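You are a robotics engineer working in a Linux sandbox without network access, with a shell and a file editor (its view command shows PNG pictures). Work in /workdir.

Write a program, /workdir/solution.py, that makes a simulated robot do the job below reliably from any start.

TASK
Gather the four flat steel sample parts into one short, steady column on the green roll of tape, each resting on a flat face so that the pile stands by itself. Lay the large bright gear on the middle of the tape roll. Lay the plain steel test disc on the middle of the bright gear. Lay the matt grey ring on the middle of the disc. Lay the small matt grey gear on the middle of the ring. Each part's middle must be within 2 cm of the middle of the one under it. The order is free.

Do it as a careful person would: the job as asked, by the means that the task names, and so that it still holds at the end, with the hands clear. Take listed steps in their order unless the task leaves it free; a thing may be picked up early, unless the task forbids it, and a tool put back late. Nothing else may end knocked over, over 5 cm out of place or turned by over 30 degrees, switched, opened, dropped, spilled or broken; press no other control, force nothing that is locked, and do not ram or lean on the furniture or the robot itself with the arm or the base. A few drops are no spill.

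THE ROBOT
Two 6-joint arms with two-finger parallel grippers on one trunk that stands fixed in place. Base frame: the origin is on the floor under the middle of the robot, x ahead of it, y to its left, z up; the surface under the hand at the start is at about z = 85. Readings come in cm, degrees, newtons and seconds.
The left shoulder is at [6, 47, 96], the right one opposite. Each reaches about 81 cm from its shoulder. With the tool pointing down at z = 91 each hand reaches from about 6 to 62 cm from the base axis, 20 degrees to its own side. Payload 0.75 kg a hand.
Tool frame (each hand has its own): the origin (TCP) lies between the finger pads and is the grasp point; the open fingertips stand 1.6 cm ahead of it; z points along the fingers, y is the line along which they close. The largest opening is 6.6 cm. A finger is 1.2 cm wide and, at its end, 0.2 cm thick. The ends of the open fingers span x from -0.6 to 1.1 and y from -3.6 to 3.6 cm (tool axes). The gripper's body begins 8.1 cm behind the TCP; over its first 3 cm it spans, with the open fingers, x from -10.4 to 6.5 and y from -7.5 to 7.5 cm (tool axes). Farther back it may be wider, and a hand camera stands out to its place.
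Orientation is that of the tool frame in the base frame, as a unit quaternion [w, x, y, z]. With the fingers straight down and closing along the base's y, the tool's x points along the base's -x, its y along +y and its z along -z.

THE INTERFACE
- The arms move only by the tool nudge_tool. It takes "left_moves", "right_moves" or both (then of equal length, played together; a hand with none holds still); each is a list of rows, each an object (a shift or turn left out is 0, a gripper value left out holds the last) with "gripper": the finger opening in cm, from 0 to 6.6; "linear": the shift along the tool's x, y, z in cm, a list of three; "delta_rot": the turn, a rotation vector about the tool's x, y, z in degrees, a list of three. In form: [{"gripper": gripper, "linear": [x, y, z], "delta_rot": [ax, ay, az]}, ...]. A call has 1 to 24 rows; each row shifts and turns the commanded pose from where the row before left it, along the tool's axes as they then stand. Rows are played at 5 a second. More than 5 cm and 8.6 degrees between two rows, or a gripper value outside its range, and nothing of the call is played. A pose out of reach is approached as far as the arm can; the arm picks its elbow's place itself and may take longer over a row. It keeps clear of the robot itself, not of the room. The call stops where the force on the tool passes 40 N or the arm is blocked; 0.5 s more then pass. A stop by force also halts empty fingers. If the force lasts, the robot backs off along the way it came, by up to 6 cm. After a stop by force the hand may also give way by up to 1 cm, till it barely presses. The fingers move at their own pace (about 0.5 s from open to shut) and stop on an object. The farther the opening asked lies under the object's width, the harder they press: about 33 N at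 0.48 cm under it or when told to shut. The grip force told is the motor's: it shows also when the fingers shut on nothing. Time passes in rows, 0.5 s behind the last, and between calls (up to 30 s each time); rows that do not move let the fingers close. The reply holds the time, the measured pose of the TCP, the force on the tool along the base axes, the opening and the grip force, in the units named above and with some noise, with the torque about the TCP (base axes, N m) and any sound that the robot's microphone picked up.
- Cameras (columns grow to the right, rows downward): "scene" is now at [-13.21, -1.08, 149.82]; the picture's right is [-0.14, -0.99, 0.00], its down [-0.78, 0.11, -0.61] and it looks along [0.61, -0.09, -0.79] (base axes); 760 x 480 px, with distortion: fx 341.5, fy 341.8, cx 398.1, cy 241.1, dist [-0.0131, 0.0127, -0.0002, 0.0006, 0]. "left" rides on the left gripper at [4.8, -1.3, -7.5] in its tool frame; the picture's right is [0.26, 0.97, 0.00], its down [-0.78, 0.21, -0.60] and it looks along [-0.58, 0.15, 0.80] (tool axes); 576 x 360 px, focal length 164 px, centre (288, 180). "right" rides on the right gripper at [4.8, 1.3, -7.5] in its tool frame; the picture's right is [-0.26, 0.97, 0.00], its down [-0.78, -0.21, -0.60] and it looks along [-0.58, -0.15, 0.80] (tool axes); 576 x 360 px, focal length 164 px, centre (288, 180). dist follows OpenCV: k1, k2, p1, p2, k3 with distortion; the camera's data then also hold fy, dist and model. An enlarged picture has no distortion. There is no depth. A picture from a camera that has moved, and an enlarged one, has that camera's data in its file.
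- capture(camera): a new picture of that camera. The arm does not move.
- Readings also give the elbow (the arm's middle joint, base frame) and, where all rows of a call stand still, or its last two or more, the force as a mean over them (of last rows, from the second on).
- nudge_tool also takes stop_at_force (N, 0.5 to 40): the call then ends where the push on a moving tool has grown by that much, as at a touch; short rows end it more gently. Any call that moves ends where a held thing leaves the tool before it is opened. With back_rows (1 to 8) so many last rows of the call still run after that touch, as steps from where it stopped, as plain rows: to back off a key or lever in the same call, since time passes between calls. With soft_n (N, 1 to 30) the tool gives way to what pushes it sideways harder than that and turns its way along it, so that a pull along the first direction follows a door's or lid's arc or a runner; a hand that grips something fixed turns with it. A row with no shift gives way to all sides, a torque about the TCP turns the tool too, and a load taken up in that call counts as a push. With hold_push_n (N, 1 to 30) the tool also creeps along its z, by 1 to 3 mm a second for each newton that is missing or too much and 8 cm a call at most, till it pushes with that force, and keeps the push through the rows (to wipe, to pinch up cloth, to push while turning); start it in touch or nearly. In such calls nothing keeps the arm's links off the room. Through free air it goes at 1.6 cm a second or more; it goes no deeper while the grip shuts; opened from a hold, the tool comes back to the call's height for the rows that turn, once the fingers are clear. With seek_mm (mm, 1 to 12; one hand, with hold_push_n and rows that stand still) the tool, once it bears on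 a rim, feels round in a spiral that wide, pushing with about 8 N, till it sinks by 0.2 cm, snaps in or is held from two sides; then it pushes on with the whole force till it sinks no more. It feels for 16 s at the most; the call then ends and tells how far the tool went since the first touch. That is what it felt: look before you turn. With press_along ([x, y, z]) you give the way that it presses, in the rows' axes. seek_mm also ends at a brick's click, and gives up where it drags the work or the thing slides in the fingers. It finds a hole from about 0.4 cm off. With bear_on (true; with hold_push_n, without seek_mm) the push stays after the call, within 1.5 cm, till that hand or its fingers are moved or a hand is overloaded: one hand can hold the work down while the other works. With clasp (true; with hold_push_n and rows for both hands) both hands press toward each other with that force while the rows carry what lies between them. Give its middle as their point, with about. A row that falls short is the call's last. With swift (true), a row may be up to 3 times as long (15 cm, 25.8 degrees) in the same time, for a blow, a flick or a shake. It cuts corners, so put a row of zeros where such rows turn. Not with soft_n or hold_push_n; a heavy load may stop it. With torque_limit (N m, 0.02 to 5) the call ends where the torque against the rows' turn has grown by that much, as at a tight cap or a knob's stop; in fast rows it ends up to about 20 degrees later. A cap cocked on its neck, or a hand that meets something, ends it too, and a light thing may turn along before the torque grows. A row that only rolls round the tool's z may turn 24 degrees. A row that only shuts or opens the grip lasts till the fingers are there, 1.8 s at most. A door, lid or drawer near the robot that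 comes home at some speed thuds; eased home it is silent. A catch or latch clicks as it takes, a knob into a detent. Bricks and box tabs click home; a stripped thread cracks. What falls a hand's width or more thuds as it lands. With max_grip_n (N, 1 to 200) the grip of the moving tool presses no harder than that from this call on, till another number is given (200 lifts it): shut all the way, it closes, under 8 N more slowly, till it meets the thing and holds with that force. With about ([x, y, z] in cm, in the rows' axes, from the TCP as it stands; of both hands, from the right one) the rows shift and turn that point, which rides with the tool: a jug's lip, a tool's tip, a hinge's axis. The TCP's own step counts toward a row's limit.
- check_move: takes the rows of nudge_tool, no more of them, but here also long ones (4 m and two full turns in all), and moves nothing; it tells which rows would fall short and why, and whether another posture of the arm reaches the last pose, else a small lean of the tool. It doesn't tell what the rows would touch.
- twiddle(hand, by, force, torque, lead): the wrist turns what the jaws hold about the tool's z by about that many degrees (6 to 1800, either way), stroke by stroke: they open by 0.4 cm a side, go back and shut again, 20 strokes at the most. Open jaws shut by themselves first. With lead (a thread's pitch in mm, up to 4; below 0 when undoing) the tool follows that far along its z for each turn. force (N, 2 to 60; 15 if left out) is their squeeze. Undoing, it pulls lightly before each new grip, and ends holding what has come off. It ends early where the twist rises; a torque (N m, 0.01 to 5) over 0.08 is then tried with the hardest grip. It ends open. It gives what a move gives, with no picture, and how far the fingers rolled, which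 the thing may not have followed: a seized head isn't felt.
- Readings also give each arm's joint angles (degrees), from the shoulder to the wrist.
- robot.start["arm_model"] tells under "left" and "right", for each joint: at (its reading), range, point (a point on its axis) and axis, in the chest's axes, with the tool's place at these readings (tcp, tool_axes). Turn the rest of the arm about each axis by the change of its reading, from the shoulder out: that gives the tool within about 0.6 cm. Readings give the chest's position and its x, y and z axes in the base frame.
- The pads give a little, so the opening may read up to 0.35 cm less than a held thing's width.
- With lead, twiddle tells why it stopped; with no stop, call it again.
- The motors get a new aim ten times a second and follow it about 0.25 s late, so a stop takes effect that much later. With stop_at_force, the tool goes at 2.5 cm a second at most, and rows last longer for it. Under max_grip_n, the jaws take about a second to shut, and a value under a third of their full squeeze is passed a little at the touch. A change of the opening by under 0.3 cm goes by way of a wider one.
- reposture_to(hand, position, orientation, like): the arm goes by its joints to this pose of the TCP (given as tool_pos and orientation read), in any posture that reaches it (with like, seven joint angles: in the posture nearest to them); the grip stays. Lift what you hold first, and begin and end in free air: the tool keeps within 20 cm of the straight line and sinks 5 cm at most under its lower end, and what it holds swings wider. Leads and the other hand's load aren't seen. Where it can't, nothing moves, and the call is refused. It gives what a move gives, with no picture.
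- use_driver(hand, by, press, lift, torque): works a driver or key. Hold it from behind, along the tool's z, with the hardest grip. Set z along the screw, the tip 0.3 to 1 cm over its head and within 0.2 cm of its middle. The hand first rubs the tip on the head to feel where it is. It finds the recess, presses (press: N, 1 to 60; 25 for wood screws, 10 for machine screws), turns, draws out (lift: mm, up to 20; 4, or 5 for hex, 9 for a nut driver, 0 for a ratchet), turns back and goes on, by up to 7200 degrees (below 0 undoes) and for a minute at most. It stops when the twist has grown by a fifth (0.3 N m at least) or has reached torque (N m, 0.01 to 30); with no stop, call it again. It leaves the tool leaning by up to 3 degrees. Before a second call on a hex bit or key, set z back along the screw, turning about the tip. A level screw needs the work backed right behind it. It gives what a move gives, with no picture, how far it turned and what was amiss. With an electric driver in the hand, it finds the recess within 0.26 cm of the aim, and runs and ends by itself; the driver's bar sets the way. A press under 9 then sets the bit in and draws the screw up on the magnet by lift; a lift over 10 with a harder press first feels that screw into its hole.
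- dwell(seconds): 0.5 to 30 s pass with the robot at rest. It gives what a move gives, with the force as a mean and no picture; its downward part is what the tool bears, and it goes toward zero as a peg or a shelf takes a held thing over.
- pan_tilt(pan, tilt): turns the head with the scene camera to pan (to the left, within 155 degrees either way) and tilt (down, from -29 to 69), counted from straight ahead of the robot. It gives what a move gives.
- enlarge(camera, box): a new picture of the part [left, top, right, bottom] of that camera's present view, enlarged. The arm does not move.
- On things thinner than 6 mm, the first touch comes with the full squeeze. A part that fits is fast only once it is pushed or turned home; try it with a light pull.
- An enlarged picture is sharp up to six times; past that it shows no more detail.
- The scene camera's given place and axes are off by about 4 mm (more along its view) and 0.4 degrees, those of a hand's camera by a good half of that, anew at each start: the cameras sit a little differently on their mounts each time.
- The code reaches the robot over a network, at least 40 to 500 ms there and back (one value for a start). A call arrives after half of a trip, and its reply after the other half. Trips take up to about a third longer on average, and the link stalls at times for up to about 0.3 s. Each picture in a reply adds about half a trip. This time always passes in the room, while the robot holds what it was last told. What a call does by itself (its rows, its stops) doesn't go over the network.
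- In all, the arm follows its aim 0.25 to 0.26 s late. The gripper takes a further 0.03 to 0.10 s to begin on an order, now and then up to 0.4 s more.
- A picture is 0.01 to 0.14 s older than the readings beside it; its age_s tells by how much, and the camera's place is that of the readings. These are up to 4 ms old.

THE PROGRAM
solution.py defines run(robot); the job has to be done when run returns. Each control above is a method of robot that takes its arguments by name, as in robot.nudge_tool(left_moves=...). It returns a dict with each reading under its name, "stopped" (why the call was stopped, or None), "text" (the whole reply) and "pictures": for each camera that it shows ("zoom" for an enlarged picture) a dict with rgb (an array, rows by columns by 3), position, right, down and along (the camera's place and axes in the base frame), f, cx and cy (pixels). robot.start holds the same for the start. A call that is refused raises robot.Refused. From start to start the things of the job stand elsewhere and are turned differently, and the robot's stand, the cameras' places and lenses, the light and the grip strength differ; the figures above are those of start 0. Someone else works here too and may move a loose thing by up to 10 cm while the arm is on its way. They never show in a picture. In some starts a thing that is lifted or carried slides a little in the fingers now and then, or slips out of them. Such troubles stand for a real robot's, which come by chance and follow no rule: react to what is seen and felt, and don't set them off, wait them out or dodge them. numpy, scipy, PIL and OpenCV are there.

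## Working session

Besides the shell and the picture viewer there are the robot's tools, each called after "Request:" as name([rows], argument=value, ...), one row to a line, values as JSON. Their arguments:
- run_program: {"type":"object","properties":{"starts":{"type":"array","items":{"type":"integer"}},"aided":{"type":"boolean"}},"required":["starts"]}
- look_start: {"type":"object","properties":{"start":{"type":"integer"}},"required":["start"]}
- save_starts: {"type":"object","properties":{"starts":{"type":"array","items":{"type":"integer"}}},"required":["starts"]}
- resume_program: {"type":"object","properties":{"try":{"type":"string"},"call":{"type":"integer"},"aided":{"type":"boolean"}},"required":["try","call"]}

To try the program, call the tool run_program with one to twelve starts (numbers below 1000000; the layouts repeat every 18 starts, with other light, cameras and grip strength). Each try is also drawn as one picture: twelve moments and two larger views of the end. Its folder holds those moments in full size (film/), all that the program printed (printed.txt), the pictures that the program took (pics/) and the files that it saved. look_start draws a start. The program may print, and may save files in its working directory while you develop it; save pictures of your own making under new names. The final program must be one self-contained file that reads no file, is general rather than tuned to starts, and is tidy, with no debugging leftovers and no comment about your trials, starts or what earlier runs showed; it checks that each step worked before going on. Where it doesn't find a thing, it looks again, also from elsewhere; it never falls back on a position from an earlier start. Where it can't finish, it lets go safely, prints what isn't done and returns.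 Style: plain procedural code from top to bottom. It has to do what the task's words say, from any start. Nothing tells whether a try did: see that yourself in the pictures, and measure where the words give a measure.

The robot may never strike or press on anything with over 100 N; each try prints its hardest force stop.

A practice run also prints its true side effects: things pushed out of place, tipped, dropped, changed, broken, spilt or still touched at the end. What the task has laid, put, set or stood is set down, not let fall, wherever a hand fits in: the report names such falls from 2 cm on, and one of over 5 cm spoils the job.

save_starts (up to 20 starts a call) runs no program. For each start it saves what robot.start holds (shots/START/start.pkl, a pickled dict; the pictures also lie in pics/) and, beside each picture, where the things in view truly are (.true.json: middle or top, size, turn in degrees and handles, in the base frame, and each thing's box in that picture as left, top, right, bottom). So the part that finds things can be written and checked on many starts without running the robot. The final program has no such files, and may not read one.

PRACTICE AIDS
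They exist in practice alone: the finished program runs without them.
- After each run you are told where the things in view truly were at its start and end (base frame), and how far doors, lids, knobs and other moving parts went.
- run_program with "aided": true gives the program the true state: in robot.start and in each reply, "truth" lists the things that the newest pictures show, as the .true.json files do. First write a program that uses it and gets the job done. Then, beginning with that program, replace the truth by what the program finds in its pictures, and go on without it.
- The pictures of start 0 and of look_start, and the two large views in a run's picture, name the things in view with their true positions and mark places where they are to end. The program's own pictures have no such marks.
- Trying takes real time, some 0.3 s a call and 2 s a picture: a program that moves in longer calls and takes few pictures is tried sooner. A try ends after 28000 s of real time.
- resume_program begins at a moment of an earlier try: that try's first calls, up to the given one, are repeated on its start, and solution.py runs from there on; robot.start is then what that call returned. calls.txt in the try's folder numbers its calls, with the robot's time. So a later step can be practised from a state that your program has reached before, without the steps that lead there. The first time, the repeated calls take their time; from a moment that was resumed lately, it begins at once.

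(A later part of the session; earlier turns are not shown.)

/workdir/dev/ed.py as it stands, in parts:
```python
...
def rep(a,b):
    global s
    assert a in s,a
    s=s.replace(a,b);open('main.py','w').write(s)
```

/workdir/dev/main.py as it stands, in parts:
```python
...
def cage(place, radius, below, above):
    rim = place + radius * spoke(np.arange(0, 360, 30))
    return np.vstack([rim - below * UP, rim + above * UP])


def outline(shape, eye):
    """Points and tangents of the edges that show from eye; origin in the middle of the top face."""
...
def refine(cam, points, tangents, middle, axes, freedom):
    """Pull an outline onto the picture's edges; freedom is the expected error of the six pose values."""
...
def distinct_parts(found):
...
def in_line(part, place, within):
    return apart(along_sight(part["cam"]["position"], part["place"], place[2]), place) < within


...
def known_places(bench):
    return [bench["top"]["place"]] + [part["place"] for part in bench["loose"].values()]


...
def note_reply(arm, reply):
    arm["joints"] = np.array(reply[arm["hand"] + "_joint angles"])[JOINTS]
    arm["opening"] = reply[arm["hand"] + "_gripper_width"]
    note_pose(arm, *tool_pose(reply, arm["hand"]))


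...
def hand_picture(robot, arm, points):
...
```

```bash
cd /workdir/dev && cat build.sh && sed -n 1,420p main.py
```

```text
#!/bin/bash
cd /workdir/dev
if [ "$1" = clean ]; then cp main.py ../solution.py; else (cat main.py; sed "s/__VERBOSE__/${1:-0}/" hook.py; [ -n "$2" ] && cat $2) > ../solution.py; fi
python3 -c "import ast;ast.parse(open('/workdir/solution.py').read())"
"""Stack the bright gear, the test disc, the matt ring and the matt gear on the green roll of tape.

Lengths are in cm and angles in degrees. The place of a thing is the middle of its top face.
"""
import itertools

import cv2
import numpy as np
from scipy import fft, ndimage
from scipy.spatial import cKDTree
from scipy.spatial.transform import Rotation

UP = np.array([0.0, 0.0, 1.0])
LEVEL = np.eye(3)
FINGERS_DOWN = np.diag([-1.0, 1.0, -1.0])
BENCH = 85.0

# Rims are the circular edges of a shape, each as its radius and its depth under the top face.
SHAPES = {
    "tape": dict(radius=3.1, height=1.9, rims=[(3.1, 0), (3.1, 1.9)]),
    "core": dict(radius=3.1, height=1.9, rims=[(2.06, 0), (1.73, 0), (1.73, 1.9)]),
    "gear": dict(radius=2.05, height=1.0, rims=[(0.5, 0)]),
    "ring": dict(radius=2.1, height=1.2, rims=[(2.1, 0), (2.1, 1.15), (1.5, 0), (1.5, 0.28), (1.5, 0.89), (1.5, 1.15)]),
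    "disc": dict(radius=2.1, height=0.5, rims=[(2.05, 0), (2.1, 0.47)]),
}
TEETH = 18
TOOTH = [(-10.0, 1.68), (-6.0, 1.68), (-2.0, 2.05), (2.0, 2.05), (6.0, 1.68), (10.0, 1.68)]
NAMES = ["bright gear", "test disc", "matt ring", "matt gear"]
COLUMN = ["tape", "gear", "disc", "ring", "gear"]
HEIGHTS = np.array([SHAPES[shape]["height"] for shape in COLUMN])
OFF_CENTRE = 0.8

OPEN = 6.6
TIP = np.array([0.8, 0.0, 1.6])
JOINTS = [0, 1, 3, 4, 5, 6]
FRICTION_LAG = np.array([0.15, 1.15, 0.45, 0, 0.15, 0])
LEAST_STRETCH, EASY_STRETCH, FULL_STRETCH = 15.0, 54.5, 57.8
LEANS = range(28, 43, 2)
SIDES = (0, 0, 30, -30)
GRID = 16
VIEWS = [(0, 50, 21), (-15, 45, 26), (15, 55, 24)]


# Geometry

def unit(v):
    return v / np.linalg.norm(v, axis=-1, keepdims=True)


def turn(vector):
    return Rotation.from_rotvec(vector, degrees=True).as_matrix()


def turn_of(matrix):
    return Rotation.from_matrix(matrix).as_rotvec(degrees=True)


def levelling(normal):
    return Rotation.align_vectors([UP], [normal])[0].as_matrix()


def slope_of(axes):
    return np.degrees(np.arccos(np.clip(axes[2, 2], -1, 1)))


def spoke(degrees):
    a = np.radians(degrees)
    return np.stack([np.cos(a), np.sin(a), np.zeros_like(a)], -1)


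def bearing(vector):
    return np.degrees(np.arctan2(vector[1], vector[0]))


def apart(a, b):
    return np.linalg.norm((a - b)[..., :2], axis=-1)


def at_height(place, z):
    return np.array([place[0], place[1], z])


def along_sight(eye, place, z):
    return eye + (place - eye) * (z - eye[2]) / (place[2] - eye[2])


def leaning(heading, lean):
    return turn([0, 0, heading]) @ turn([0, -lean, 0]) @ FINGERS_DOWN


# Fitting outlines to pictures

def project(cam, points):
    d = points - cam["position"]
    scale = cam["f"] / np.maximum(d @ cam["along"], 0.1)
    return np.stack([cam["cx"] + scale * (d @ cam["right"]), cam["cy"] + scale * (d @ cam["down"])], -1)


def moved_camera(cam, position, axes):
    return dict(cam, position=position, right=axes[:, 0], down=axes[:, 1], along=axes[:, 2])


def camera_axes(cam):
    return np.column_stack([cam["right"], cam["down"], cam["along"]])


def sample(image, uv):
    uv = (uv - 0.5).astype(np.float32)
    return cv2.remap(image, uv[..., 0], uv[..., 1], cv2.INTER_LINEAR, borderMode=cv2.BORDER_REPLICATE)


def in_picture(cam, uv, margin=3):
    rows, columns = cam["rgb"].shape[:2]
    return np.all((uv > margin) & (uv < (columns - margin, rows - margin)), axis=-1)


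def log_image(cam, blur):
    return np.log(cv2.GaussianBlur(cam["rgb"].astype(np.float32), (0, 0), blur) + 25)


def enlarged(robot, name, cam, points):
    """An enlarged picture of the named camera that takes in the points."""
    size = np.array(cam["rgb"].shape[1::-1])
    uv = project(cam, points)
    half = size * np.clip((np.ptp(uv, axis=0) / size).max(), 1 / 6, 1) / 2
    middle = np.clip((uv.min(0) + uv.max(0)) / 2, half, size - half)
    box = np.round([middle - half, middle + half]).astype(int).ravel().tolist()
    return robot.enlarge(camera=name, box=box)["pictures"]["zoom"]


def cage(place, radius, below, above):
    rim = place + radius * spoke(np.arange(0, 360, 30))
    return np.vstack([rim - below * UP, rim + above * UP])


def outline(shape, eye):
    """Points and tangents of the edges that show from eye; origin in the middle of the top face."""
    size = SHAPES[shape]
    side = np.degrees(np.arccos(size["radius"] / max(np.hypot(*eye[:2]), size["radius"])))
    points, tangents = [], []
    for radius, depth in size["rims"]:
        angles = np.linspace(-180, 180, int(36 * radius) + 12, endpoint=False)
        rim = radius * spoke(bearing(eye) + angles) - depth * UP
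        if depth == 0:
            shown = abs(angles) <= (125 if shape == "tape" else 180)
        elif radius == size["radius"]:
            shown = abs(angles) < side
        else:
            shown = apart(rim + (eye - rim) * depth / (eye[2] + depth), 0) < radius - 0.1
        points.append(rim[shown])
        tangents.append(spoke(bearing(eye) + angles[shown] + 90))
    if shape == "gear":
        angles = np.arange(TEETH) * 360 / TEETH
        for (a0, r0), (a1, r1) in zip(TOOTH, TOOTH[1:]):
            start, end = r0 * spoke(angles + a0), r1 * spoke(angles + a1)
            for share in (0.3, 0.5, 0.7) if r0 != r1 else (0.5,):
                points.append(start + share * (end - start))
                tangents.append(unit(end - start))
    elif shape != "core" and side > 0:
        for depth in np.arange(0.2, size["height"] - 0.15, 0.2):
            points.append(size["radius"] * spoke(bearing(eye) + np.array([-side, side])) - depth * UP)
            tangents.append([UP, UP])
    return np.vstack(points), np.vstack(tangents)


def edge_field(cam, middle, axes, half):
    """Edge directions, as doubled angles, of the picture laid flat on a plane."""
    nx, ny = (fft.next_fast_len(int(2 * h * GRID)) for h in half)
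    x, y = np.meshgrid((np.arange(nx) - nx // 2) / GRID, (np.arange(ny) - ny // 2) / GRID, indexing="ij")
    places = middle + x[..., None] * axes[:, 0] + y[..., None] * axes[:, 1]
    uv = project(cam, places)
    per_cm = cam["f"] / np.linalg.norm(middle - cam["position"])
    flat = sample(log_image(cam, max(0.6, 0.4 * per_cm / GRID)), uv)
    gx, gy = np.gradient(flat, axis=(0, 1))
    field = ((gx + 1j * gy) ** 2).mean(-1) * in_picture(cam, uv)
    return (field / (np.abs(field) + 0.02 ** 2)).astype(np.complex64), places


def match(spectrum, points, tangents):
    stamp = np.zeros(spectrum.shape, np.complex64)
    cells = np.round(points[:, :2] * GRID).astype(int) % spectrum.shape
    tangents = unit(tangents)
    np.add.at(stamp, (cells[:, 0], cells[:, 1]), -(tangents[:, 0] + 1j * tangents[:, 1]) ** 2)
    return fft.ifft2(spectrum * np.conj(fft.fft2(stamp))).real / len(points)


def looks_green(cam, places):
    """Whether the picture is green where a roll of tape at each of these places would be."""
    red, green, blue = np.moveaxis(cv2.GaussianBlur(cam["rgb"].astype(np.float32), (0, 0), 1.5), -1, 0)
    greens = (green > 1.12 * np.maximum(red, blue)).astype(np.float32)
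    front = bearing(cam["position"] - places.mean((0, 1)))
    points = np.vstack([3.1 * spoke(front + np.arange(-45, 46, 30)) - UP, 2.7 * spoke(front + np.arange(-90, 91, 36))])
    return np.mean([sample(greens, project(cam, places + point)) for point in points], 0) > 0.45


def spins(shape):
    return [turn([0, 0, k * 360 / TEETH / 5]) for k in range(5 if shape == "gear" else 1)]


def search(cam, shape, middle, axes, reach, tilts, scales, avoid):
    """For each tilt the best match of the outline, as score, place and axes; best first."""
    eye = cam["position"]
    half = reach + SHAPES[shape]["radius"] + 2.5
    field, places = edge_field(cam, middle, axes, (half, half))
    spectrum = fft.fft2(field)
    near = np.linalg.norm(places - middle, axis=-1) <= reach
    for place in avoid:
        near &= apart(places, along_sight(eye, place, middle[2])) > 1.2
    if shape == "tape":
        near &= looks_green(cam, places)
    home = (middle - eye) @ axes
    found = []
    for tilt in tilts:
        points, tangents = outline(shape, (eye - middle) @ axes @ tilt)
        matches = []
        for scale, spin in itertools.product(scales, spins(shape)):
            lie = axes @ tilt @ spin
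            rays = (scale * (middle - eye) + np.stack([points, points + 0.01 * tangents]) @ lie.T) @ axes
            flat = rays * home[2] / rays[..., 2:] - home
            score = match(spectrum, flat[0], flat[1] - flat[0]) * near
            best = np.unravel_index(score.argmax(), score.shape)
            matches.append((score[best], eye + scale * (places[best] - eye), lie))
        found.append(max(matches, key=lambda item: item[0]))
    return sorted(found, key=lambda item: -item[0])


def nearest_edges(image, uv, normals, width):
    offsets = np.arange(-int(4 * width), int(4 * width) + 1) / 2
    profile = sample(image, uv[:, None] + offsets[None, :, None] * normals[:, None])
    slope = np.sqrt((np.gradient(profile, 0.5, axis=1) ** 2).mean(-1))
    left, mid, right = slope[:, :-2], slope[:, 1:-1], slope[:, 2:]
    peaks = np.sqrt(mid) * (mid >= left) * (mid > right) * np.exp(-0.5 * (offsets[1:-1] / width) ** 2)
    best = np.arange(len(uv)), peaks.argmax(1)
    left, mid, right = left[best], mid[best], right[best]
    miss = offsets[best[1] + 1] + 0.25 * (left - right) / np.minimum(left - 2 * mid + right, -1e-6)
    return miss, mid ** 2 / (mid ** 2 + 0.012 ** 2) * (peaks[best] > 0)


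def refine(cam, points, tangents, middle, axes, freedom):
    """Pull an outline onto the picture's edges; freedom is the expected error of the six pose values."""
    image = log_image(cam, 0.9)
    per_cm = cam["f"] / np.linalg.norm(middle + axes @ points.mean(0) - cam["position"])
    prior = np.diag(4 / np.square(freedom))
    total = np.zeros(6)
    for span in (0.16, 0.12, 0.08, 0.06, 0.05):
        width = np.clip(span * per_cm, 1.5, 20)
        offsets = points @ axes.T
        uv = project(cam, middle + offsets)
        normals = unit(project(cam, middle + offsets + 0.01 * tangents @ axes.T) - uv)[:, ::-1] * (1, -1)
        miss, trust = nearest_edges(image, uv, normals, width)
        shift = np.stack([((project(cam, middle + offsets + 0.01 * e) - uv) * normals).sum(1) / 0.01 for e in LEVEL], 1)
        jacobian = np.hstack([shift, np.radians(np.cross(offsets, shift))])
        step = np.zeros(6)
        for _ in range(6):
            weight = trust * in_picture(cam, uv) / (1 + (2 * (miss - jacobian @ step) / width) ** 2) ** 2
            step = np.linalg.solve(jacobian.T * weight @ jacobian + prior, jacobian.T @ (weight * miss) - prior @ total)
        total += step
        middle, axes = middle + step[:3], turn(step[3:]) @ axes
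    return dict(quality=weight.mean(), place=middle, axes=axes)


def locate(cam, shape, middle, reach, axes=LEVEL, tilt=0, spread=0, avoid=()):
    """The best fit of a shape near middle, tilted by up to tilt, and up to spread steps nearer or farther."""
    angles = np.arange(-tilt, tilt + 1, 4)
    tilts = [turn([a, b, 0]) for a in angles for b in angles if np.hypot(a, b) < tilt + 2]
    view = (cam["position"] - middle) @ axes
    tilts = [lie for lie in tilts if view @ lie[:, 2] >= 0.6 * view[2]] or [LEVEL]
    guesses = search(cam, shape, middle, axes, reach, tilts, 1.05 ** np.arange(-spread, spread + 1), avoid)[:9]
    freedom = (2, 2, 2 if spread else 0.001) + (8 if tilt else 0.01,) * 2 + (8,)
    fits = [refine(cam, *outline(shape, (cam["position"] - place) @ lie), place, lie, freedom) for _, place, lie in guesses]
    return dict(max(fits, key=lambda fit: fit["quality"]), score=guesses[0][0], shape=shape, cam=cam)


def merit(fit):
    """Above 1 for a fit that can be believed."""
    return fit["score"] + fit["quality"]


# Looking over the bench

def scan(cam, middle, half):
    """Everything in a picture that looks like one of the shapes lying on the bench."""
    found = []
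    for shape, least, reach in (("tape", 0.2, 2), ("gear", 0.45, 0.3), ("ring", 0.68, 0.3), ("disc", 0.65, 0.3)):
        field, places = edge_field(cam, at_height(middle, BENCH + SHAPES[shape]["height"]), LEVEL, half)
        spectrum = fft.fft2(field)
        points, tangents = outline(shape, cam["position"] - middle)
        top = points[:, 2] == 0
        score = np.max([match(spectrum, points[top] @ spin.T, tangents[top] @ spin.T) for spin in spins(shape)], 0)
        peaks = (score == ndimage.maximum_filter(score, GRID)) & (score > least)
        if shape == "tape":
            peaks &= looks_green(cam, places)
        for place, value in zip(places[peaks], score[peaks]):
            if in_picture(cam, project(cam, cage(place, 3.2, 2, 0))).all():
                found.append(dict(locate(cam, shape, place, reach), score=value))
    return found


def clutter_in(cam, middle, half):
    """Places on the bench where the picture shows the edge of something."""
    field, places = edge_field(cam, at_height(middle, BENCH), LEVEL, half)
    busy = ndimage.uniform_filter((np.abs(field) > 0.8).astype(float), GRID // 2) > 0.15
    return places[::GRID // 2, ::GRID // 2][busy[::GRID // 2, ::GRID // 2]]


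def flank_brightness(gear):
    cam, place = gear["cam"], gear["place"]
    rim = place + 1.95 * spoke(bearing(cam["position"] - place) + np.arange(-50, 51, 1))
    flank = np.stack([rim - depth * UP for depth in (0.3, 0.5, 0.7)])
    return np.median(sample(cam["rgb"], project(cam, flank)), axis=(0, 1)).mean()


def front_edge(clutter):
    """The x of the bench's front edge: the farthest line that runs right across."""
    width = np.ptp(clutter[:, 1])
    lines = [x for x in np.arange(15, 45, 0.5)
             if len(set(clutter[abs(clutter[:, 0] - x) < 0.75, 1].round())) > 0.8 * width]
    return max(lines, default=clutter[:, 0].min())


def distinct_parts(found):
    parts = []
    for shape in ("gear", "ring", "disc"):
        for thing in sorted(found, key=lambda item: -item["score"]):
            if thing["shape"] == shape and all(apart(thing["place"], other["place"]) > 2.5 for other in parts):
                parts.append(thing)
    return parts


def number_parts(parts, memory):
    """The parts by their number in the column. The two gears differ in how bright their flanks are."""
    shines = [flank_brightness(part) for part in parts if part["shape"] == "gear"]
    if len(shines) > 1:
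        memory.setdefault("shine", np.mean(shines[:2]))
    numbered = {}
    for part in parts:
        if part["shape"] != "gear":
            numbered.setdefault(COLUMN.index(part["shape"]), part)
        elif "shine" in memory:
            numbered.setdefault(1 if flank_brightness(part) > memory["shine"] else 4, part)
    return numbered


def in_line(part, place, within):
    return apart(along_sight(part["cam"]["position"], part["place"], place[2]), place) < within


def read_pile(tape, moved, away):
    """Which of the moved parts lie on the tape, and the fit of the uppermost thing."""
    expected = tuple(number for number in moved if number not in away)
    core = locate(tape["cam"], "core", tape["place"], 0.3)
    options = [(merit(core), (), dict(core, place=tape["place"]))]
    for pile in {numbers[:count + 1] for numbers in (moved, expected) for count in range(len(numbers))}:
        top = locate(tape["cam"], COLUMN[pile[-1]], tape["place"] + HEIGHTS[list(pile)].sum() * UP, 3)
        doubt = 0.05 * apart(top["place"], tape["place"]) + 0.15 * (pile != expected)
        options.append((merit(top) - doubt, pile, top))
    return max(options, key=lambda option: option[0])[1:]


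def look_at_bench(robot, memory, view):
    """What stands where: the tape, the parts on it, the loose parts and whatever else is in the way."""
    pan, tilt, span = view
    robot.pan_tilt(pan=pan, tilt=tilt)
    scene = robot.capture(camera="scene")["pictures"]["scene"]
    found, clutter = [], []
    for y in (24, -3, -30):
        middle = np.array([42, y, BENCH])
        cam = enlarged(robot, "scene", scene, cage(middle, span, 0, 0))
        found += scan(cam, middle, (span + 3, 30))
        clutter.append(clutter_in(cam, middle, (24, 18)))
    tapes = [thing for thing in found if thing["shape"] == "tape" and thing["quality"] > 0.42]
    if not tapes:
        return None
    place = max(tapes, key=lambda item: item["quality"])["place"]
    tape = locate(enlarged(robot, "scene", scene, cage(place, 6, 2, 4)), "tape", place, 1)
    parts = [part for part in distinct_parts(found) if not in_line(part, tape["place"], 3.5)]
    away = number_parts([part for part in parts if not in_line(part, tape["place"] + 2.5 * UP, 4)], memory)
    pile, top = read_pile(tape, tuple(sorted(memory["let go"])), away)
    beside = number_parts([part for part in parts if not in_line(part, top["place"], 1.5)], memory)
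    loose = {number: part for number, part in beside.items() if number not in pile}
    clutter = np.vstack(clutter)
    edge = front_edge(clutter)
    return dict(tape=tape["place"], pile=pile, top=top, loose=loose, edge=edge, scene=scene,
                clutter=clutter[clutter[:, 0] > edge + 1])


def stature(shape, axes):
    """How far a part's place is above its lowest point."""
    slope = np.radians(slope_of(axes))
    return SHAPES[shape]["radius"] * np.sin(slope) + SHAPES[shape]["height"] * np.cos(slope)


def known_places(bench):
    return [bench["top"]["place"]] + [part["place"] for part in bench["loose"].values()]


def look_closely(robot, bench, shape, foot, reach, avoid=()):
    """A part that lies or leans near foot, with its lowest point at that height; None if there is none."""
    middle = foot + (SHAPES[shape]["height"] + 0.3) * UP
    cam = enlarged(robot, "scene", bench["scene"], cage(middle, reach + 3, 1.5, 1.5))
    flat, tilted = (locate(cam, shape, middle, reach, tilt=tilt, avoid=avoid) for tilt in (0, 48))
    part = tilted if slope_of(tilted["axes"]) > 6 and merit(tilted) > merit(flat) + 0.15 else flat
    if merit(part) < 1:
        return None
    return dict(part, place=along_sight(cam["position"], part["place"], foot[2] + stature(shape, part["axes"])))


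def is_level(part):
    return slope_of(part["axes"]) < 1


# Moving the arms

def tool_pose(reply, hand):
    w, x, y, z = reply[hand + "_orientation"]
    return np.array(reply[hand + "_tool_pos"], float), Rotation.from_quat([x, y, z, w]).as_matrix()


def forward(arm, joints):
    """The TCP's place and axes at these joint angles, and their change per degree."""
```

```bash
cd /workdir/dev && sed -n 420,840p main.py
```

```text
    """The TCP's place and axes at these joint angles, and their change per degree."""
    model = arm["model"]
    origin, axes = arm["chest"]
    lines = []
    for index, angle in zip(JOINTS, joints):
        axis, point = unit(axes @ model["axis"][index]), origin + axes @ model["point"][index]
        lines.append((axis, point))
        swing = turn(axis * (angle - model["at"][index]))
        origin, axes = point + swing @ (origin - point), swing @ axes
    tcp = origin + axes @ model["tcp"]
    jacobian = np.array([np.r_[np.radians(np.cross(axis, tcp - point)), axis] for axis, point in lines]).T
    return tcp, turn(turn_of(axes @ np.transpose(model["tool_axes"]))), jacobian


def inverse(arm, tcp, axes, joints):
    for _ in range(5):
        place, lie, jacobian = forward(arm, joints)
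        error = np.r_[tcp - place, turn_of(axes @ lie.T)]
        joints = joints + np.linalg.solve(jacobian.T @ jacobian + 1e-4 * np.eye(6), jacobian.T @ error)
    return joints


def note_pose(arm, tcp, axes):
    arm["joints"] = inverse(arm, tcp, axes, arm["joints"])
    arm["tip"], arm["axes"] = tcp + axes @ TIP, arm["skew"] @ axes


def note_reply(arm, reply):
    arm["joints"] = np.array(reply[arm["hand"] + "_joint angles"])[JOINTS]
    arm["opening"] = reply[arm["hand"] + "_gripper_width"]
    note_pose(arm, *tool_pose(reply, arm["hand"]))


def new_arm(start, hand):
    tcp, axes = tool_pose(start, hand)
    cam, model = start["pictures"][hand], start["arm_model"][hand]
    chest = np.array(start["chest position"]), np.transpose(start["chest axes"])
    arm = dict(hand=hand, model=model, chest=chest, shoulder=chest[0] + chest[1] @ model["point"][1],
               aim=(tcp, FINGERS_DOWN), lag_up=FRICTION_LAG.copy(), lag_down=-FRICTION_LAG, skew=LEVEL, camera=cam,
               mount=((cam["position"] - tcp) @ axes, axes.T @ camera_axes(cam)), mount_error=np.zeros(3),
               calibrated=False)
    note_reply(arm, start)
    return arm


def play(robot, arm, rows):
    """Play rows; False if they were cut short."""
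    for first in range(0, len(rows), 24):
        reply = robot.nudge_tool(**{arm["hand"] + "_moves": rows[first:first + 24]})
        note_reply(arm, reply)
        if reply["stopped"] or "out of reach" in reply["text"]:
            arm["aim"] = tool_pose(reply, arm["hand"])
            return False
    return True


def rows_to(arm, joints):
    (start, lie), (tcp, axes) = arm["aim"], forward(arm, joints)[:2]
    swing = turn_of(lie.T @ axes)
    count = 1 + int(max(np.linalg.norm(tcp - start) / 4.8, np.linalg.norm(swing) / 8.3))
    arm["aim"] = tcp, axes
    return [dict(linear=((tcp - start) / count @ lie @ turn(swing * k / count)).tolist(),
                 delta_rot=(swing / count).tolist()) for k in range(count)]


def sag(joints):
    """What must be added to the joint angles to make up for the arm's weight."""
    return np.array([0, -0.1 - 0.02 * joints[1], 0.1, 0, -0.95, 0])


def move(robot, arm, poses, pace=2.5):
    """Take the fingertips through the poses, leading each joint by what its friction holds it back."""
    path, tip, axes = [arm["joints"]], arm["tip"], arm["axes"]
    for goal, lie in poses:
        swing = turn_of(lie @ axes.T)
        count = 1 + int(max(np.linalg.norm(goal - tip) / pace, np.linalg.norm(swing) / 6))
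        for share in np.arange(1, count + 1) / count:
            read = arm["skew"].T @ turn(share * swing) @ axes
            path.append(inverse(arm, tip + share * (goal - tip) - read @ TIP, read, path[-1]))
        tip, axes = goal, lie
    path = [joints + sag(joints) for joints in path]
    rest = (arm["lag_up"] + arm["lag_down"]) / 2
    rows, run, lead = [], np.zeros(6), rest
    for before, after in zip(path, path[1:]):
        run = np.where(run * (after - before) < 0, 0, run) + after - before
        lead = np.where(run > 0.04, arm["lag_up"], np.where(run < -0.04, arm["lag_down"], lead))
        rows += (rows_to(arm, before + lead) if not rows else []) + rows_to(arm, after + lead)
    if not play(robot, arm, rows + [{}] * 3 + rows_to(arm, path[-1] + rest)):
        return False
    short = np.clip(path[-1] - sag(arm["joints"]) - arm["joints"], -0.8, 0.8) * (FRICTION_LAG > 0)
    arm["lag_up"] = arm["lag_up"] + 0.5 * short * (run > 0.04)
    arm["lag_down"] = arm["lag_down"] + 0.5 * short * (run < -0.04)
    return True


def set_fingers(robot, arm, opening):
    play(robot, arm, [dict(gripper=opening), {}, {}])


def is_holding(arm):
    return 3.0 < arm["opening"] < 4.5


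def park(robot, arm):
    spot = np.array([40, 0.94 * arm["shoulder"][1], BENCH + 14])
    raised = at_height(arm["tip"], max(arm["tip"][2], BENCH + HEIGHTS.sum() + 2.5))
    move(robot, arm, [(raised, arm["axes"]), (spot, leaning(0, LEANS[0]))], pace=3.5)


# The hand cameras

def hand_picture(robot, arm, points):
    offset, lie = arm["mount"]
    seat = offset - arm["mount_error"] - TIP
    cam = moved_camera(arm["camera"], arm["tip"] + arm["axes"] @ seat, arm["axes"] @ lie)
    cam = enlarged(robot, arm["hand"], cam, points)
    axes = camera_axes(cam) @ lie.T
    note_pose(arm, cam["position"] - axes @ offset, axes)
    return moved_camera(cam, arm["tip"] + arm["axes"] @ seat, arm["axes"] @ lie)


def finger_outline(opening):
    """Points and tangents of the fingertips' edges, in tool axes from TIP."""
    edges = np.array([[(-0.97, 0, 0), (0, 0, 0)], [(-0.97, 0, 0), (-1.67, 0.19, -2)],
                      [(0.075, 0.42, -0.4), (0.34, 1.09, -1.8)]]) + (0, opening / 2, 0)
    edges = np.vstack([edges, edges * (1, -1, 1)])
    shares = np.linspace(0.1, 0.9, 12)
    points = np.vstack([edges[:, 0] + share * (edges[:, 1] - edges[:, 0]) for share in shares])
    return points, np.tile(unit(edges[:, 1] - edges[:, 0]), (len(shares), 1))


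def calibrate(robot, arm):
    """Find how the camera sits on its mount from where it sees the fingertips."""
    points, tangents = finger_outline(arm["opening"])
    cam = hand_picture(robot, arm, arm["tip"] + 1.15 * points @ arm["axes"].T)
    guesses = [arm["tip"] + arm["axes"] @ shift for shift in itertools.product((-0.3, 0, 0.3), repeat=3)]
    fits = [refine(cam, points, tangents, guess, arm["axes"], (1, 1, 1, 0.01, 0.01, 0.01)) for guess in guesses]
    best = max(fits, key=lambda fit: fit["quality"])
    if best["quality"] > 0.6:
        arm.update(mount_error=(best["place"] - arm["tip"]) @ arm["axes"], calibrated=True)


def sight(arm, cam, thing, reach, correct=True):
    """A thing as the hand camera sees it, or None. A level thing's apparent slope corrects the hand's."""
    tilt, spread = (8, 3) if reach > 2 else (8, 1) if reach > 1.2 else (4, 1)
    fit = locate(cam, thing["shape"], thing["place"], reach, thing["axes"], tilt, spread)
    fix = levelling(fit["axes"][:, 2]) if correct and is_level(thing) else LEVEL
    if merit(fit) < (1.05 if thing["shape"] == "tape" else 0.9) or slope_of(fix @ arm["skew"]) > 12:
        return None
    arm["skew"], arm["axes"] = fix @ arm["skew"], fix @ arm["axes"]
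    place = arm["tip"] + fix @ (fit["place"] - arm["tip"])
    return dict(thing, place=place, axes=thing["axes"] if is_level(thing) else fit["axes"])


def look_by_hand(robot, arm, bench, shape):
    """Look round the tape with a hand camera, for a part that the head camera misses."""
    tape, found = dict(shape="tape", place=bench["tape"], axes=LEVEL), []
    lookout = tape["place"] + 12 * UP + 9 * backwards(arm, tape["place"])
    if move(robot, arm, [(lookout, facing(arm, lookout, LEANS[0]))], pace=3.5):
        tape = sight(arm, hand_picture(robot, arm, cage(tape["place"], 7, 2, 0)), tape, 4)
        if tape:
            cam = hand_picture(robot, arm, cage(tape["place"], 13, 2, 0))
            found = scan(dict(cam, position=cam["position"] + bench["tape"] - tape["place"]), bench["tape"], (22, 22))
    park(robot, arm)
    new = [part for part in distinct_parts(found) if not any(in_line(part, place, 2.5) for place in known_places(bench))]
    return next((part for part in new if part["shape"] == shape), None)


def find_part(robot, arms, bench, memory, number):
    """A loose part: where the survey saw it, else where it left the hand, else as seen from the sides."""
    shape, part = COLUMN[number], bench["loose"].get(number)
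    if part:
        return look_closely(robot, bench, shape, at_height(part["place"], BENCH), 1) or part
    if number in memory["let go"]:
        part = look_closely(robot, bench, shape, memory["let go"][number], 9, known_places(bench))
    for arm in arms:
        if not part and "shine" in memory:
            part = look_by_hand(robot, arm, bench, shape)
    return part


# Planning a grasp

def stretch(arm, tip, axes):
    """How far the wrist is from the shoulder."""
    length = np.linalg.norm(np.subtract(arm["model"]["tcp"], arm["model"]["point"][5]))
    return np.linalg.norm(tip - axes @ (TIP + length * UP) - arm["shoulder"])


def hand_points():
    """Points on the open fingers, the camera and the gripper's body, in tool axes from TIP."""
    points = []
    for side in (-1, 1):
        for back in np.arange(0, 10, 0.75):
            for x in (min(0.2 * back, 2), -0.5, max(-1 - 0.35 * back, -3.5)):
                points += [(x, side * y, -back) for y in (OPEN / 2, min(OPEN / 2 + 0.25 + 0.5 * back, 7.5))]
        points += [(x, side * y, z) for x in (2.5, 4, 5.7) for y in (0, 1.5, 3) for z in (-8.3, -9.7, -12)]
    return np.array(points)


def grip_point(part, axes):
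    """Where the fingertips take a part."""
    place, height = part["place"], SHAPES[part["shape"]]["height"]
    if not is_level(part):
        return place - height / 2 * part["axes"][:, 2] + axes @ (0.45, 0, 0.5)
    return place - min(0.75, height if place[2] - height < BENCH + 1.3 else 0.65 * height) * UP


def clearance(bench, tip, axes):
    """How much room the open hand has round the part that it is about to take."""
    points = tip + hand_points() @ axes.T
    others = bench["clutter"][apart(bench["clutter"], tip) > 3.8]
    gaps = [np.hypot(cKDTree(others[:, :2]).query(points[:, :2])[0], np.maximum(points[:, 2] - BENCH - 2.2, 0))]
    if tip[2] < bench["tape"][2]:
        for radius, top in ((3.1, bench["tape"]), (2.4, bench["top"]["place"])):
            gaps.append(np.maximum(apart(points, top) - radius, points[:, 2] - top[2]) - 0.3)
    return np.min(gaps)


def facing(arm, place, lean, swing=0):
    return leaning(bearing(place - arm["shoulder"]) + swing, lean)


def backwards(arm, place):
    return unit(at_height(arm["shoulder"] - place, 0))


def goal_stretch(arm, goal, lean):
    return stretch(arm, goal + 3 * UP, facing(arm, goal, lean))


def plan_grasp(arms, bench, part, goal, side):
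    """The arm and hand axes that reach both the part and the goal with most room for the fingers."""
    place = part["place"]
    plans = []
    for arm, lean, swing in itertools.product(arms, LEANS, range(-60, 61, 10)):
        axes = facing(arm, place, lean, swing)
        longest = max(stretch(arm, place + 5 * UP, axes), goal_stretch(arm, goal, lean))
        if stretch(arm, place, axes) > LEAST_STRETCH and longest < FULL_STRETCH:
            strain = 0.3 * max(longest - EASY_STRETCH, 0) + 0.01 * longest + 0.04 * lean + 0.012 * abs(swing - side)
            room = min(clearance(bench, grip_point(part, axes), axes), 1.2)
            askew = abs(axes[:, 1] @ part["axes"][:, 2])
            plans.append((strain - 1.5 * room + 6 * askew, arm, axes))
    return min(plans, key=lambda plan: plan[0])[1:] if plans else None


def free_spot(arms, arm, bench):
    """A clear spot on the bench, well away from the tape, from which some arm can reach the pile."""
    lean, goal = 180 - slope_of(arm["axes"]), bench["top"]["place"]
    builders = [other for other in arms if goal_stretch(other, goal, LEANS[-1]) < FULL_STRETCH]
    options = []
    for x, y in itertools.product(bench["edge"] + np.arange(5, 21, 2), range(-36, 37, 2)):
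        spot = np.array([x, y, BENCH])
        if 25 < goal_stretch(arm, spot + 3 * UP, lean) < EASY_STRETCH:
            beyond = min((goal_stretch(other, spot + 3 * UP, LEANS[-2]) for other in builders), default=0)
            cost = 4 * max(7 - apart(bench["clutter"], spot).min(), 0) + 2 * max(beyond - EASY_STRETCH, 0)
            way = apart(np.linspace(arm["tip"], spot), goal)
            cost += max(18 - way[-1], 0) + 5 * max(8 - way.min(), 0) + 0.05 * apart(spot, arm["tip"])
            options.append((cost, spot))
    return min(options, key=lambda option: option[0])[1]


# Picking and laying

def pick(robot, arm, part, axes):
    """Close the fingers on a part; returns what is known of it in the hand, or None."""
    hover = at_height(part["place"], max(part["place"][2] + 5, BENCH + 6.6))
    if not move(robot, arm, [(hover, axes)], pace=3.5):
        return None
    if not arm["calibrated"]:
        calibrate(robot, arm)
    seen = part
    for reach, above in [(3.0, 2.6), (1.5, 1.1)] + [(1.0, 0)] * 4:
        cam = hand_picture(robot, arm, cage(seen["place"], 2.3 + reach, 1.2, 0))
        seen = sight(arm, cam, seen, reach, correct=reach < 3)
        if not seen:
            return None
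        grip = grip_point(seen, axes)
        if abs(grip[2] - arm["tip"][2]) < 0.12 and apart(grip, arm["tip"]) < 0.22:
            break
        if not move(robot, arm, [(grip + above * UP, axes)], pace=1 if above else 0.7):
            return None
    set_fingers(robot, arm, 0)
    if not is_holding(arm):
        return None
    return dict(shape=part["shape"], offset=(seen["place"] - arm["tip"]) @ arm["axes"] * (1, 0, 1),
                axes=arm["axes"].T @ part["axes"], height_error=np.clip(seen["place"][2] - part["place"][2], -1, 1))


def held_place(arm, held):
    return arm["tip"] + arm["axes"] @ held["offset"]


def carry(robot, arm, held, foot, above):
    """Lift the held part, carry it low over the bench and raise it over the place where it is to stand."""
    hang = stature(held["shape"], arm["axes"] @ held["axes"]) + held["height_error"]
    start, end = held_place(arm, held), foot + (hang + above) * UP
    low = max(start[2] + 1.5, BENCH + hang + 3.2)
    swing = bearing(foot - arm["shoulder"]) - bearing(arm["axes"][:, 2])
    way = max(apart(start, end), 0.1)
    poses = []
    for left in sorted({way, min(way, 11), min(way, 7), 0}, reverse=True):
        axes = turn([0, 0, swing * (1 - left / way)]) @ arm["axes"]
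        place = at_height(end + (start - end) * left / way, np.interp(left, (7, 11), (max(low, end[2]), low)))
        poses.append((place - axes @ held["offset"], axes))
    return move(robot, arm, poses + [(end - axes @ held["offset"], axes)], pace=1.8) and is_holding(arm)


def look_at_load(robot, arm, held, tape, reach):
    """Note how the part sits in the fingers; returns the tape as seen under it, or None."""
    place = held_place(arm, held)
    cam = hand_picture(robot, arm, np.vstack([cage(tape["place"], 3.1 + reach / 2, 1.9, 0), cage(place, 2.6, 1.2, 0.3)]))
    fit = locate(cam, held["shape"], place, 1.0, arm["axes"] @ held["axes"], tilt=8, spread=1)
    if merit(fit) > 1:
        held.update(offset=(fit["place"] - arm["tip"]) @ arm["axes"], axes=arm["axes"].T @ fit["axes"])
    return sight(arm, cam, tape, reach)


def lay(robot, arm, held, bench, top):
    """Lower the held part onto the pile by sight; True once it sits there."""
    rise = (top - bench["tape"]) * (0.5, 0.5, 1)
    tape = dict(shape="tape", place=bench["tape"] + held["height_error"] * UP, axes=LEVEL)
    # Over a tall pile the camera sees the whole tape only from a little way back.
    back = backwards(arm, top)
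    reach, above, misses = 3.0, 2.5, 0
    if not carry(robot, arm, held, top + 0.6 * rise[2] * back, above):
        return False
    axes, trim = arm["axes"], np.zeros(3)
    for _ in range(12):
        seen = look_at_load(robot, arm, held, tape, reach)
        place = held_place(arm, held)
        if seen:
            tape, reach = seen, 1.2
            seat = tape["place"] + rise + SHAPES[held["shape"]]["height"] * UP
            gap, centred = place[2] - seat[2], apart(place, seat) < 0.55
            if centred and gap < (0.5 if above < 0 else 0.15):
                return True
            above = max(0.55 * gap - 0.45, -0.15) if centred else max(0.6 * gap, 0.8)
            axes = levelling(axes @ held["axes"][:, 2]) @ axes
            tip = seat + above * UP - axes @ held["offset"]
        else:
            tip, reach, misses = arm["tip"] + back + 0.3 * UP, 3.0, misses + 1
        if misses > 2 or not move(robot, arm, [(tip + trim, axes)], pace=0.5) or not is_holding(arm):
            return False
        trim = np.clip(trim + (tip - arm["tip"]) * (0.4, 0.4, 0), -0.6, 0.6)
    return False


def set_aside(robot, arm, held, spot):
    """Lower the held part onto a free spot of the bench."""
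    for _ in range(2):
        if is_holding(arm) and carry(robot, arm, held, spot, 3.0):
            hang = stature(held["shape"], arm["axes"] @ held["axes"]) + held["height_error"]
            for above in (1.0, -0.25):
                sink = held_place(arm, held)[2] - hang - spot[2] - above
                move(robot, arm, [(arm["tip"] - sink * UP, arm["axes"])], pace=0.5)
            return


# The job

def next_job(robot, arms, bench, memory):
    """The number of the part to take next, that part if it is found, and what it is to be laid on."""
    pile, top = bench["pile"], bench["top"]
    if merit(top) < 0.95:
        number = max(memory["let go"], default=1)
        return number, look_closely(robot, bench, COLUMN[number], bench["tape"], 4), None
    if pile and pile[-1] != len(pile):
        return pile[-1], top, None
    if apart(top["place"], bench["tape"]) > OFF_CENTRE:
        return pile[-1], top, at_height(bench["tape"], top["place"][2] - HEIGHTS[pile[-1]])
    number = len(pile) + 1
    part = find_part(robot, arms, bench, memory, number) if number < len(COLUMN) else None
    return number, part, top["place"] if part and is_level(part) else None


def run(robot):
    arms = [new_arm(robot.start, hand) for hand in ("left", "right")]
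    for arm in arms:
        park(robot, arm)
        calibrate(robot, arm)
    memory = {"let go": {}}
    attempts = [0] * len(COLUMN)
    stacked, misses = 0, 0
    while misses < len(VIEWS):
        bench = look_at_bench(robot, memory, VIEWS[misses])
        misses += 1
        if not bench:
            continue
        number, part, goal = next_job(robot, arms, bench, memory)
        stacked = sum(level == found < number for level, found in enumerate(bench["pile"], 1))
        if number == len(COLUMN) or attempts[number] == 12:
            break
        side = SIDES[attempts[number] % len(SIDES)]
        plan = part and goal is not None and plan_grasp(arms, bench, part, goal, side)
        if part and not plan:
            goal, plan = None, plan_grasp(arms, bench, part, part["place"], side)
        if not plan:
            continue
        misses = 0
        attempts[number] += 1
        arm, axes = plan
        held = pick(robot, arm, part, axes)
        laid = held and goal is not None and lay(robot, arm, held, bench, goal)
        if held and not laid:
            set_aside(robot, arm, held, free_spot(arms, arm, bench))
        if held:
            memory["let go"][number] = at_height(arm["tip"], BENCH)
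        set_fingers(robot, arm, OPEN)
        park(robot, arm)
    if stacked == len(NAMES):
        print("The column stands on the tape.")
    else:
        print("Not done; still to be laid on the column:", ", ".join(NAMES[stacked:]))
```

```bash
cd /workdir/dev && awk 'length>120{print FILENAME":"FNR": "length}' main.py; cat ed.py; cat > tidy1.py <<'EOF'
from ed import *
rep('''    fits = [refine(cam, *outline(shape, (cam["position"] - place) @ lie), place, lie, freedom) for _, place, lie in guesses]
''','''    fits = [refine(cam, *outline(shape, (cam["position"] - place) @ lie), place, lie, freedom)
            for _, place, lie in guesses]
''')
rep('''    new = [part for part in distinct_parts(found) if not any(in_line(part, place, 2.5) for place in known_places(bench))]
''','''    known = known_places(bench)
    new = [part for part in distinct_parts(found) if not any(in_line(part, place, 2.5) for place in known)]
''')
rep('''    cam = hand_picture(robot, arm, np.vstack([cage(tape["place"], 3.1 + reach / 2, 1.9, 0), cage(place, 2.6, 1.2, 0.3)]))
''','''    both = np.vstack([cage(tape["place"], 3.1 + reach / 2, 1.9, 0), cage(place, 2.6, 1.2, 0.3)])
    cam = hand_picture(robot, arm, both)
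''')
rep('''    """Play rows; False if they were cut short."""
    for first in range(0, len(rows), 24):
        reply = robot.nudge_tool(**{arm["hand"] + "_moves": rows[first:first + 24]})
        note_reply(arm, reply)
''','''    """Play rows; False if they were refused or cut short."""
    for first in range(0, len(rows), 24):
        try:
            reply = robot.nudge_tool(**{arm["hand"] + "_moves": rows[first:first + 24]})
        except robot.Refused:
            reply = dict(robot.dwell(seconds=0.5), stopped="refused")
        note_reply(arm, reply)
''')
EOF
python3 tidy1.py; awk 'length>120{print FILENAME":"FNR": "length}' main.py; diff main.py main_v3.py
python3 - <<'EOF'
import ast,re,collections
src=open('/workdir/dev/main.py').read()
t=ast.parse(src)
names=collections.Counter(n.id for n in ast.walk(t) if isinstance(n,ast.Name) and isinstance(n.ctx,ast.Load))
for n in t.body:
    if isinstance(n,ast.FunctionDef):
        if not names[n.name]: print('unused fn',n.name)
        loads={m.id for m in ast.walk(n) if isinstance(m,ast.Name) and isinstance(m.ctx,ast.Load)}
        for m in ast.walk(n):
            if isinstance(m,ast.Name) and isinstance(m.ctx,ast.Store) and m.id not in loads and m.id!='_': print('unused local',n.name,m.id)
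        for a in n.args.args:
            if a.arg not in loads: print('unused arg',n.name,a.arg)
    if isinstance(n,ast.Assign):
        for m in ast.walk(n.targets[0]):
            if isinstance(m,ast.Name) and not names[m.id]: print('unused const',m.id)
EOF
```

```text
main.py:270: 124
main.py:584: 121
main.py:731: 121
s=open('main.py').read()
def sub(a,b,new):
    global s
    i=s.index(a);j=s.index(b,i) if b else len(s);s=s[:i]+new+s[j:];open('main.py','w').write(s)
def rep(a,b):
    global s
    assert a in s,a
    s=s.replace(a,b);open('main.py','w').write(s)
270,271c270
<     fits = [refine(cam, *outline(shape, (cam["position"] - place) @ lie), place, lie, freedom)
<             for _, place, lie in guesses]
---
>     fits = [refine(cam, *outline(shape, (cam["position"] - place) @ lie), place, lie, freedom) for _, place, lie in guesses]
467c466
<     """Play rows; False if they were refused or cut short."""
---
>     """Play rows; False if they were cut short."""
469,472c468
<         try:
<             reply = robot.nudge_tool(**{arm["hand"] + "_moves": rows[first:first + 24]})
<         except robot.Refused:
<             reply = dict(robot.dwell(seconds=0.5), stopped="refused")
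---
>         reply = robot.nudge_tool(**{arm["hand"] + "_moves": rows[first:first + 24]})
588,589c584
<     known = known_places(bench)
<     new = [part for part in distinct_parts(found) if not any(in_line(part, place, 2.5) for place in known)]
---
>     new = [part for part in distinct_parts(found) if not any(in_line(part, place, 2.5) for place in known_places(bench))]
736,737c731
<     both = np.vstack([cage(tape["place"], 3.1 + reach / 2, 1.9, 0), cage(place, 2.6, 1.2, 0.3)])
<     cam = hand_picture(robot, arm, both)
---
>     cam = hand_picture(robot, arm, np.vstack([cage(tape["place"], 3.1 + reach / 2, 1.9, 0), cage(place, 2.6, 1.2, 0.3)]))
```

```bash
cd /workdir/dev && ./build.sh clean && cmp main.py ../solution.py && wc -l ../solution.py
```

```text
839 ../solution.py
```

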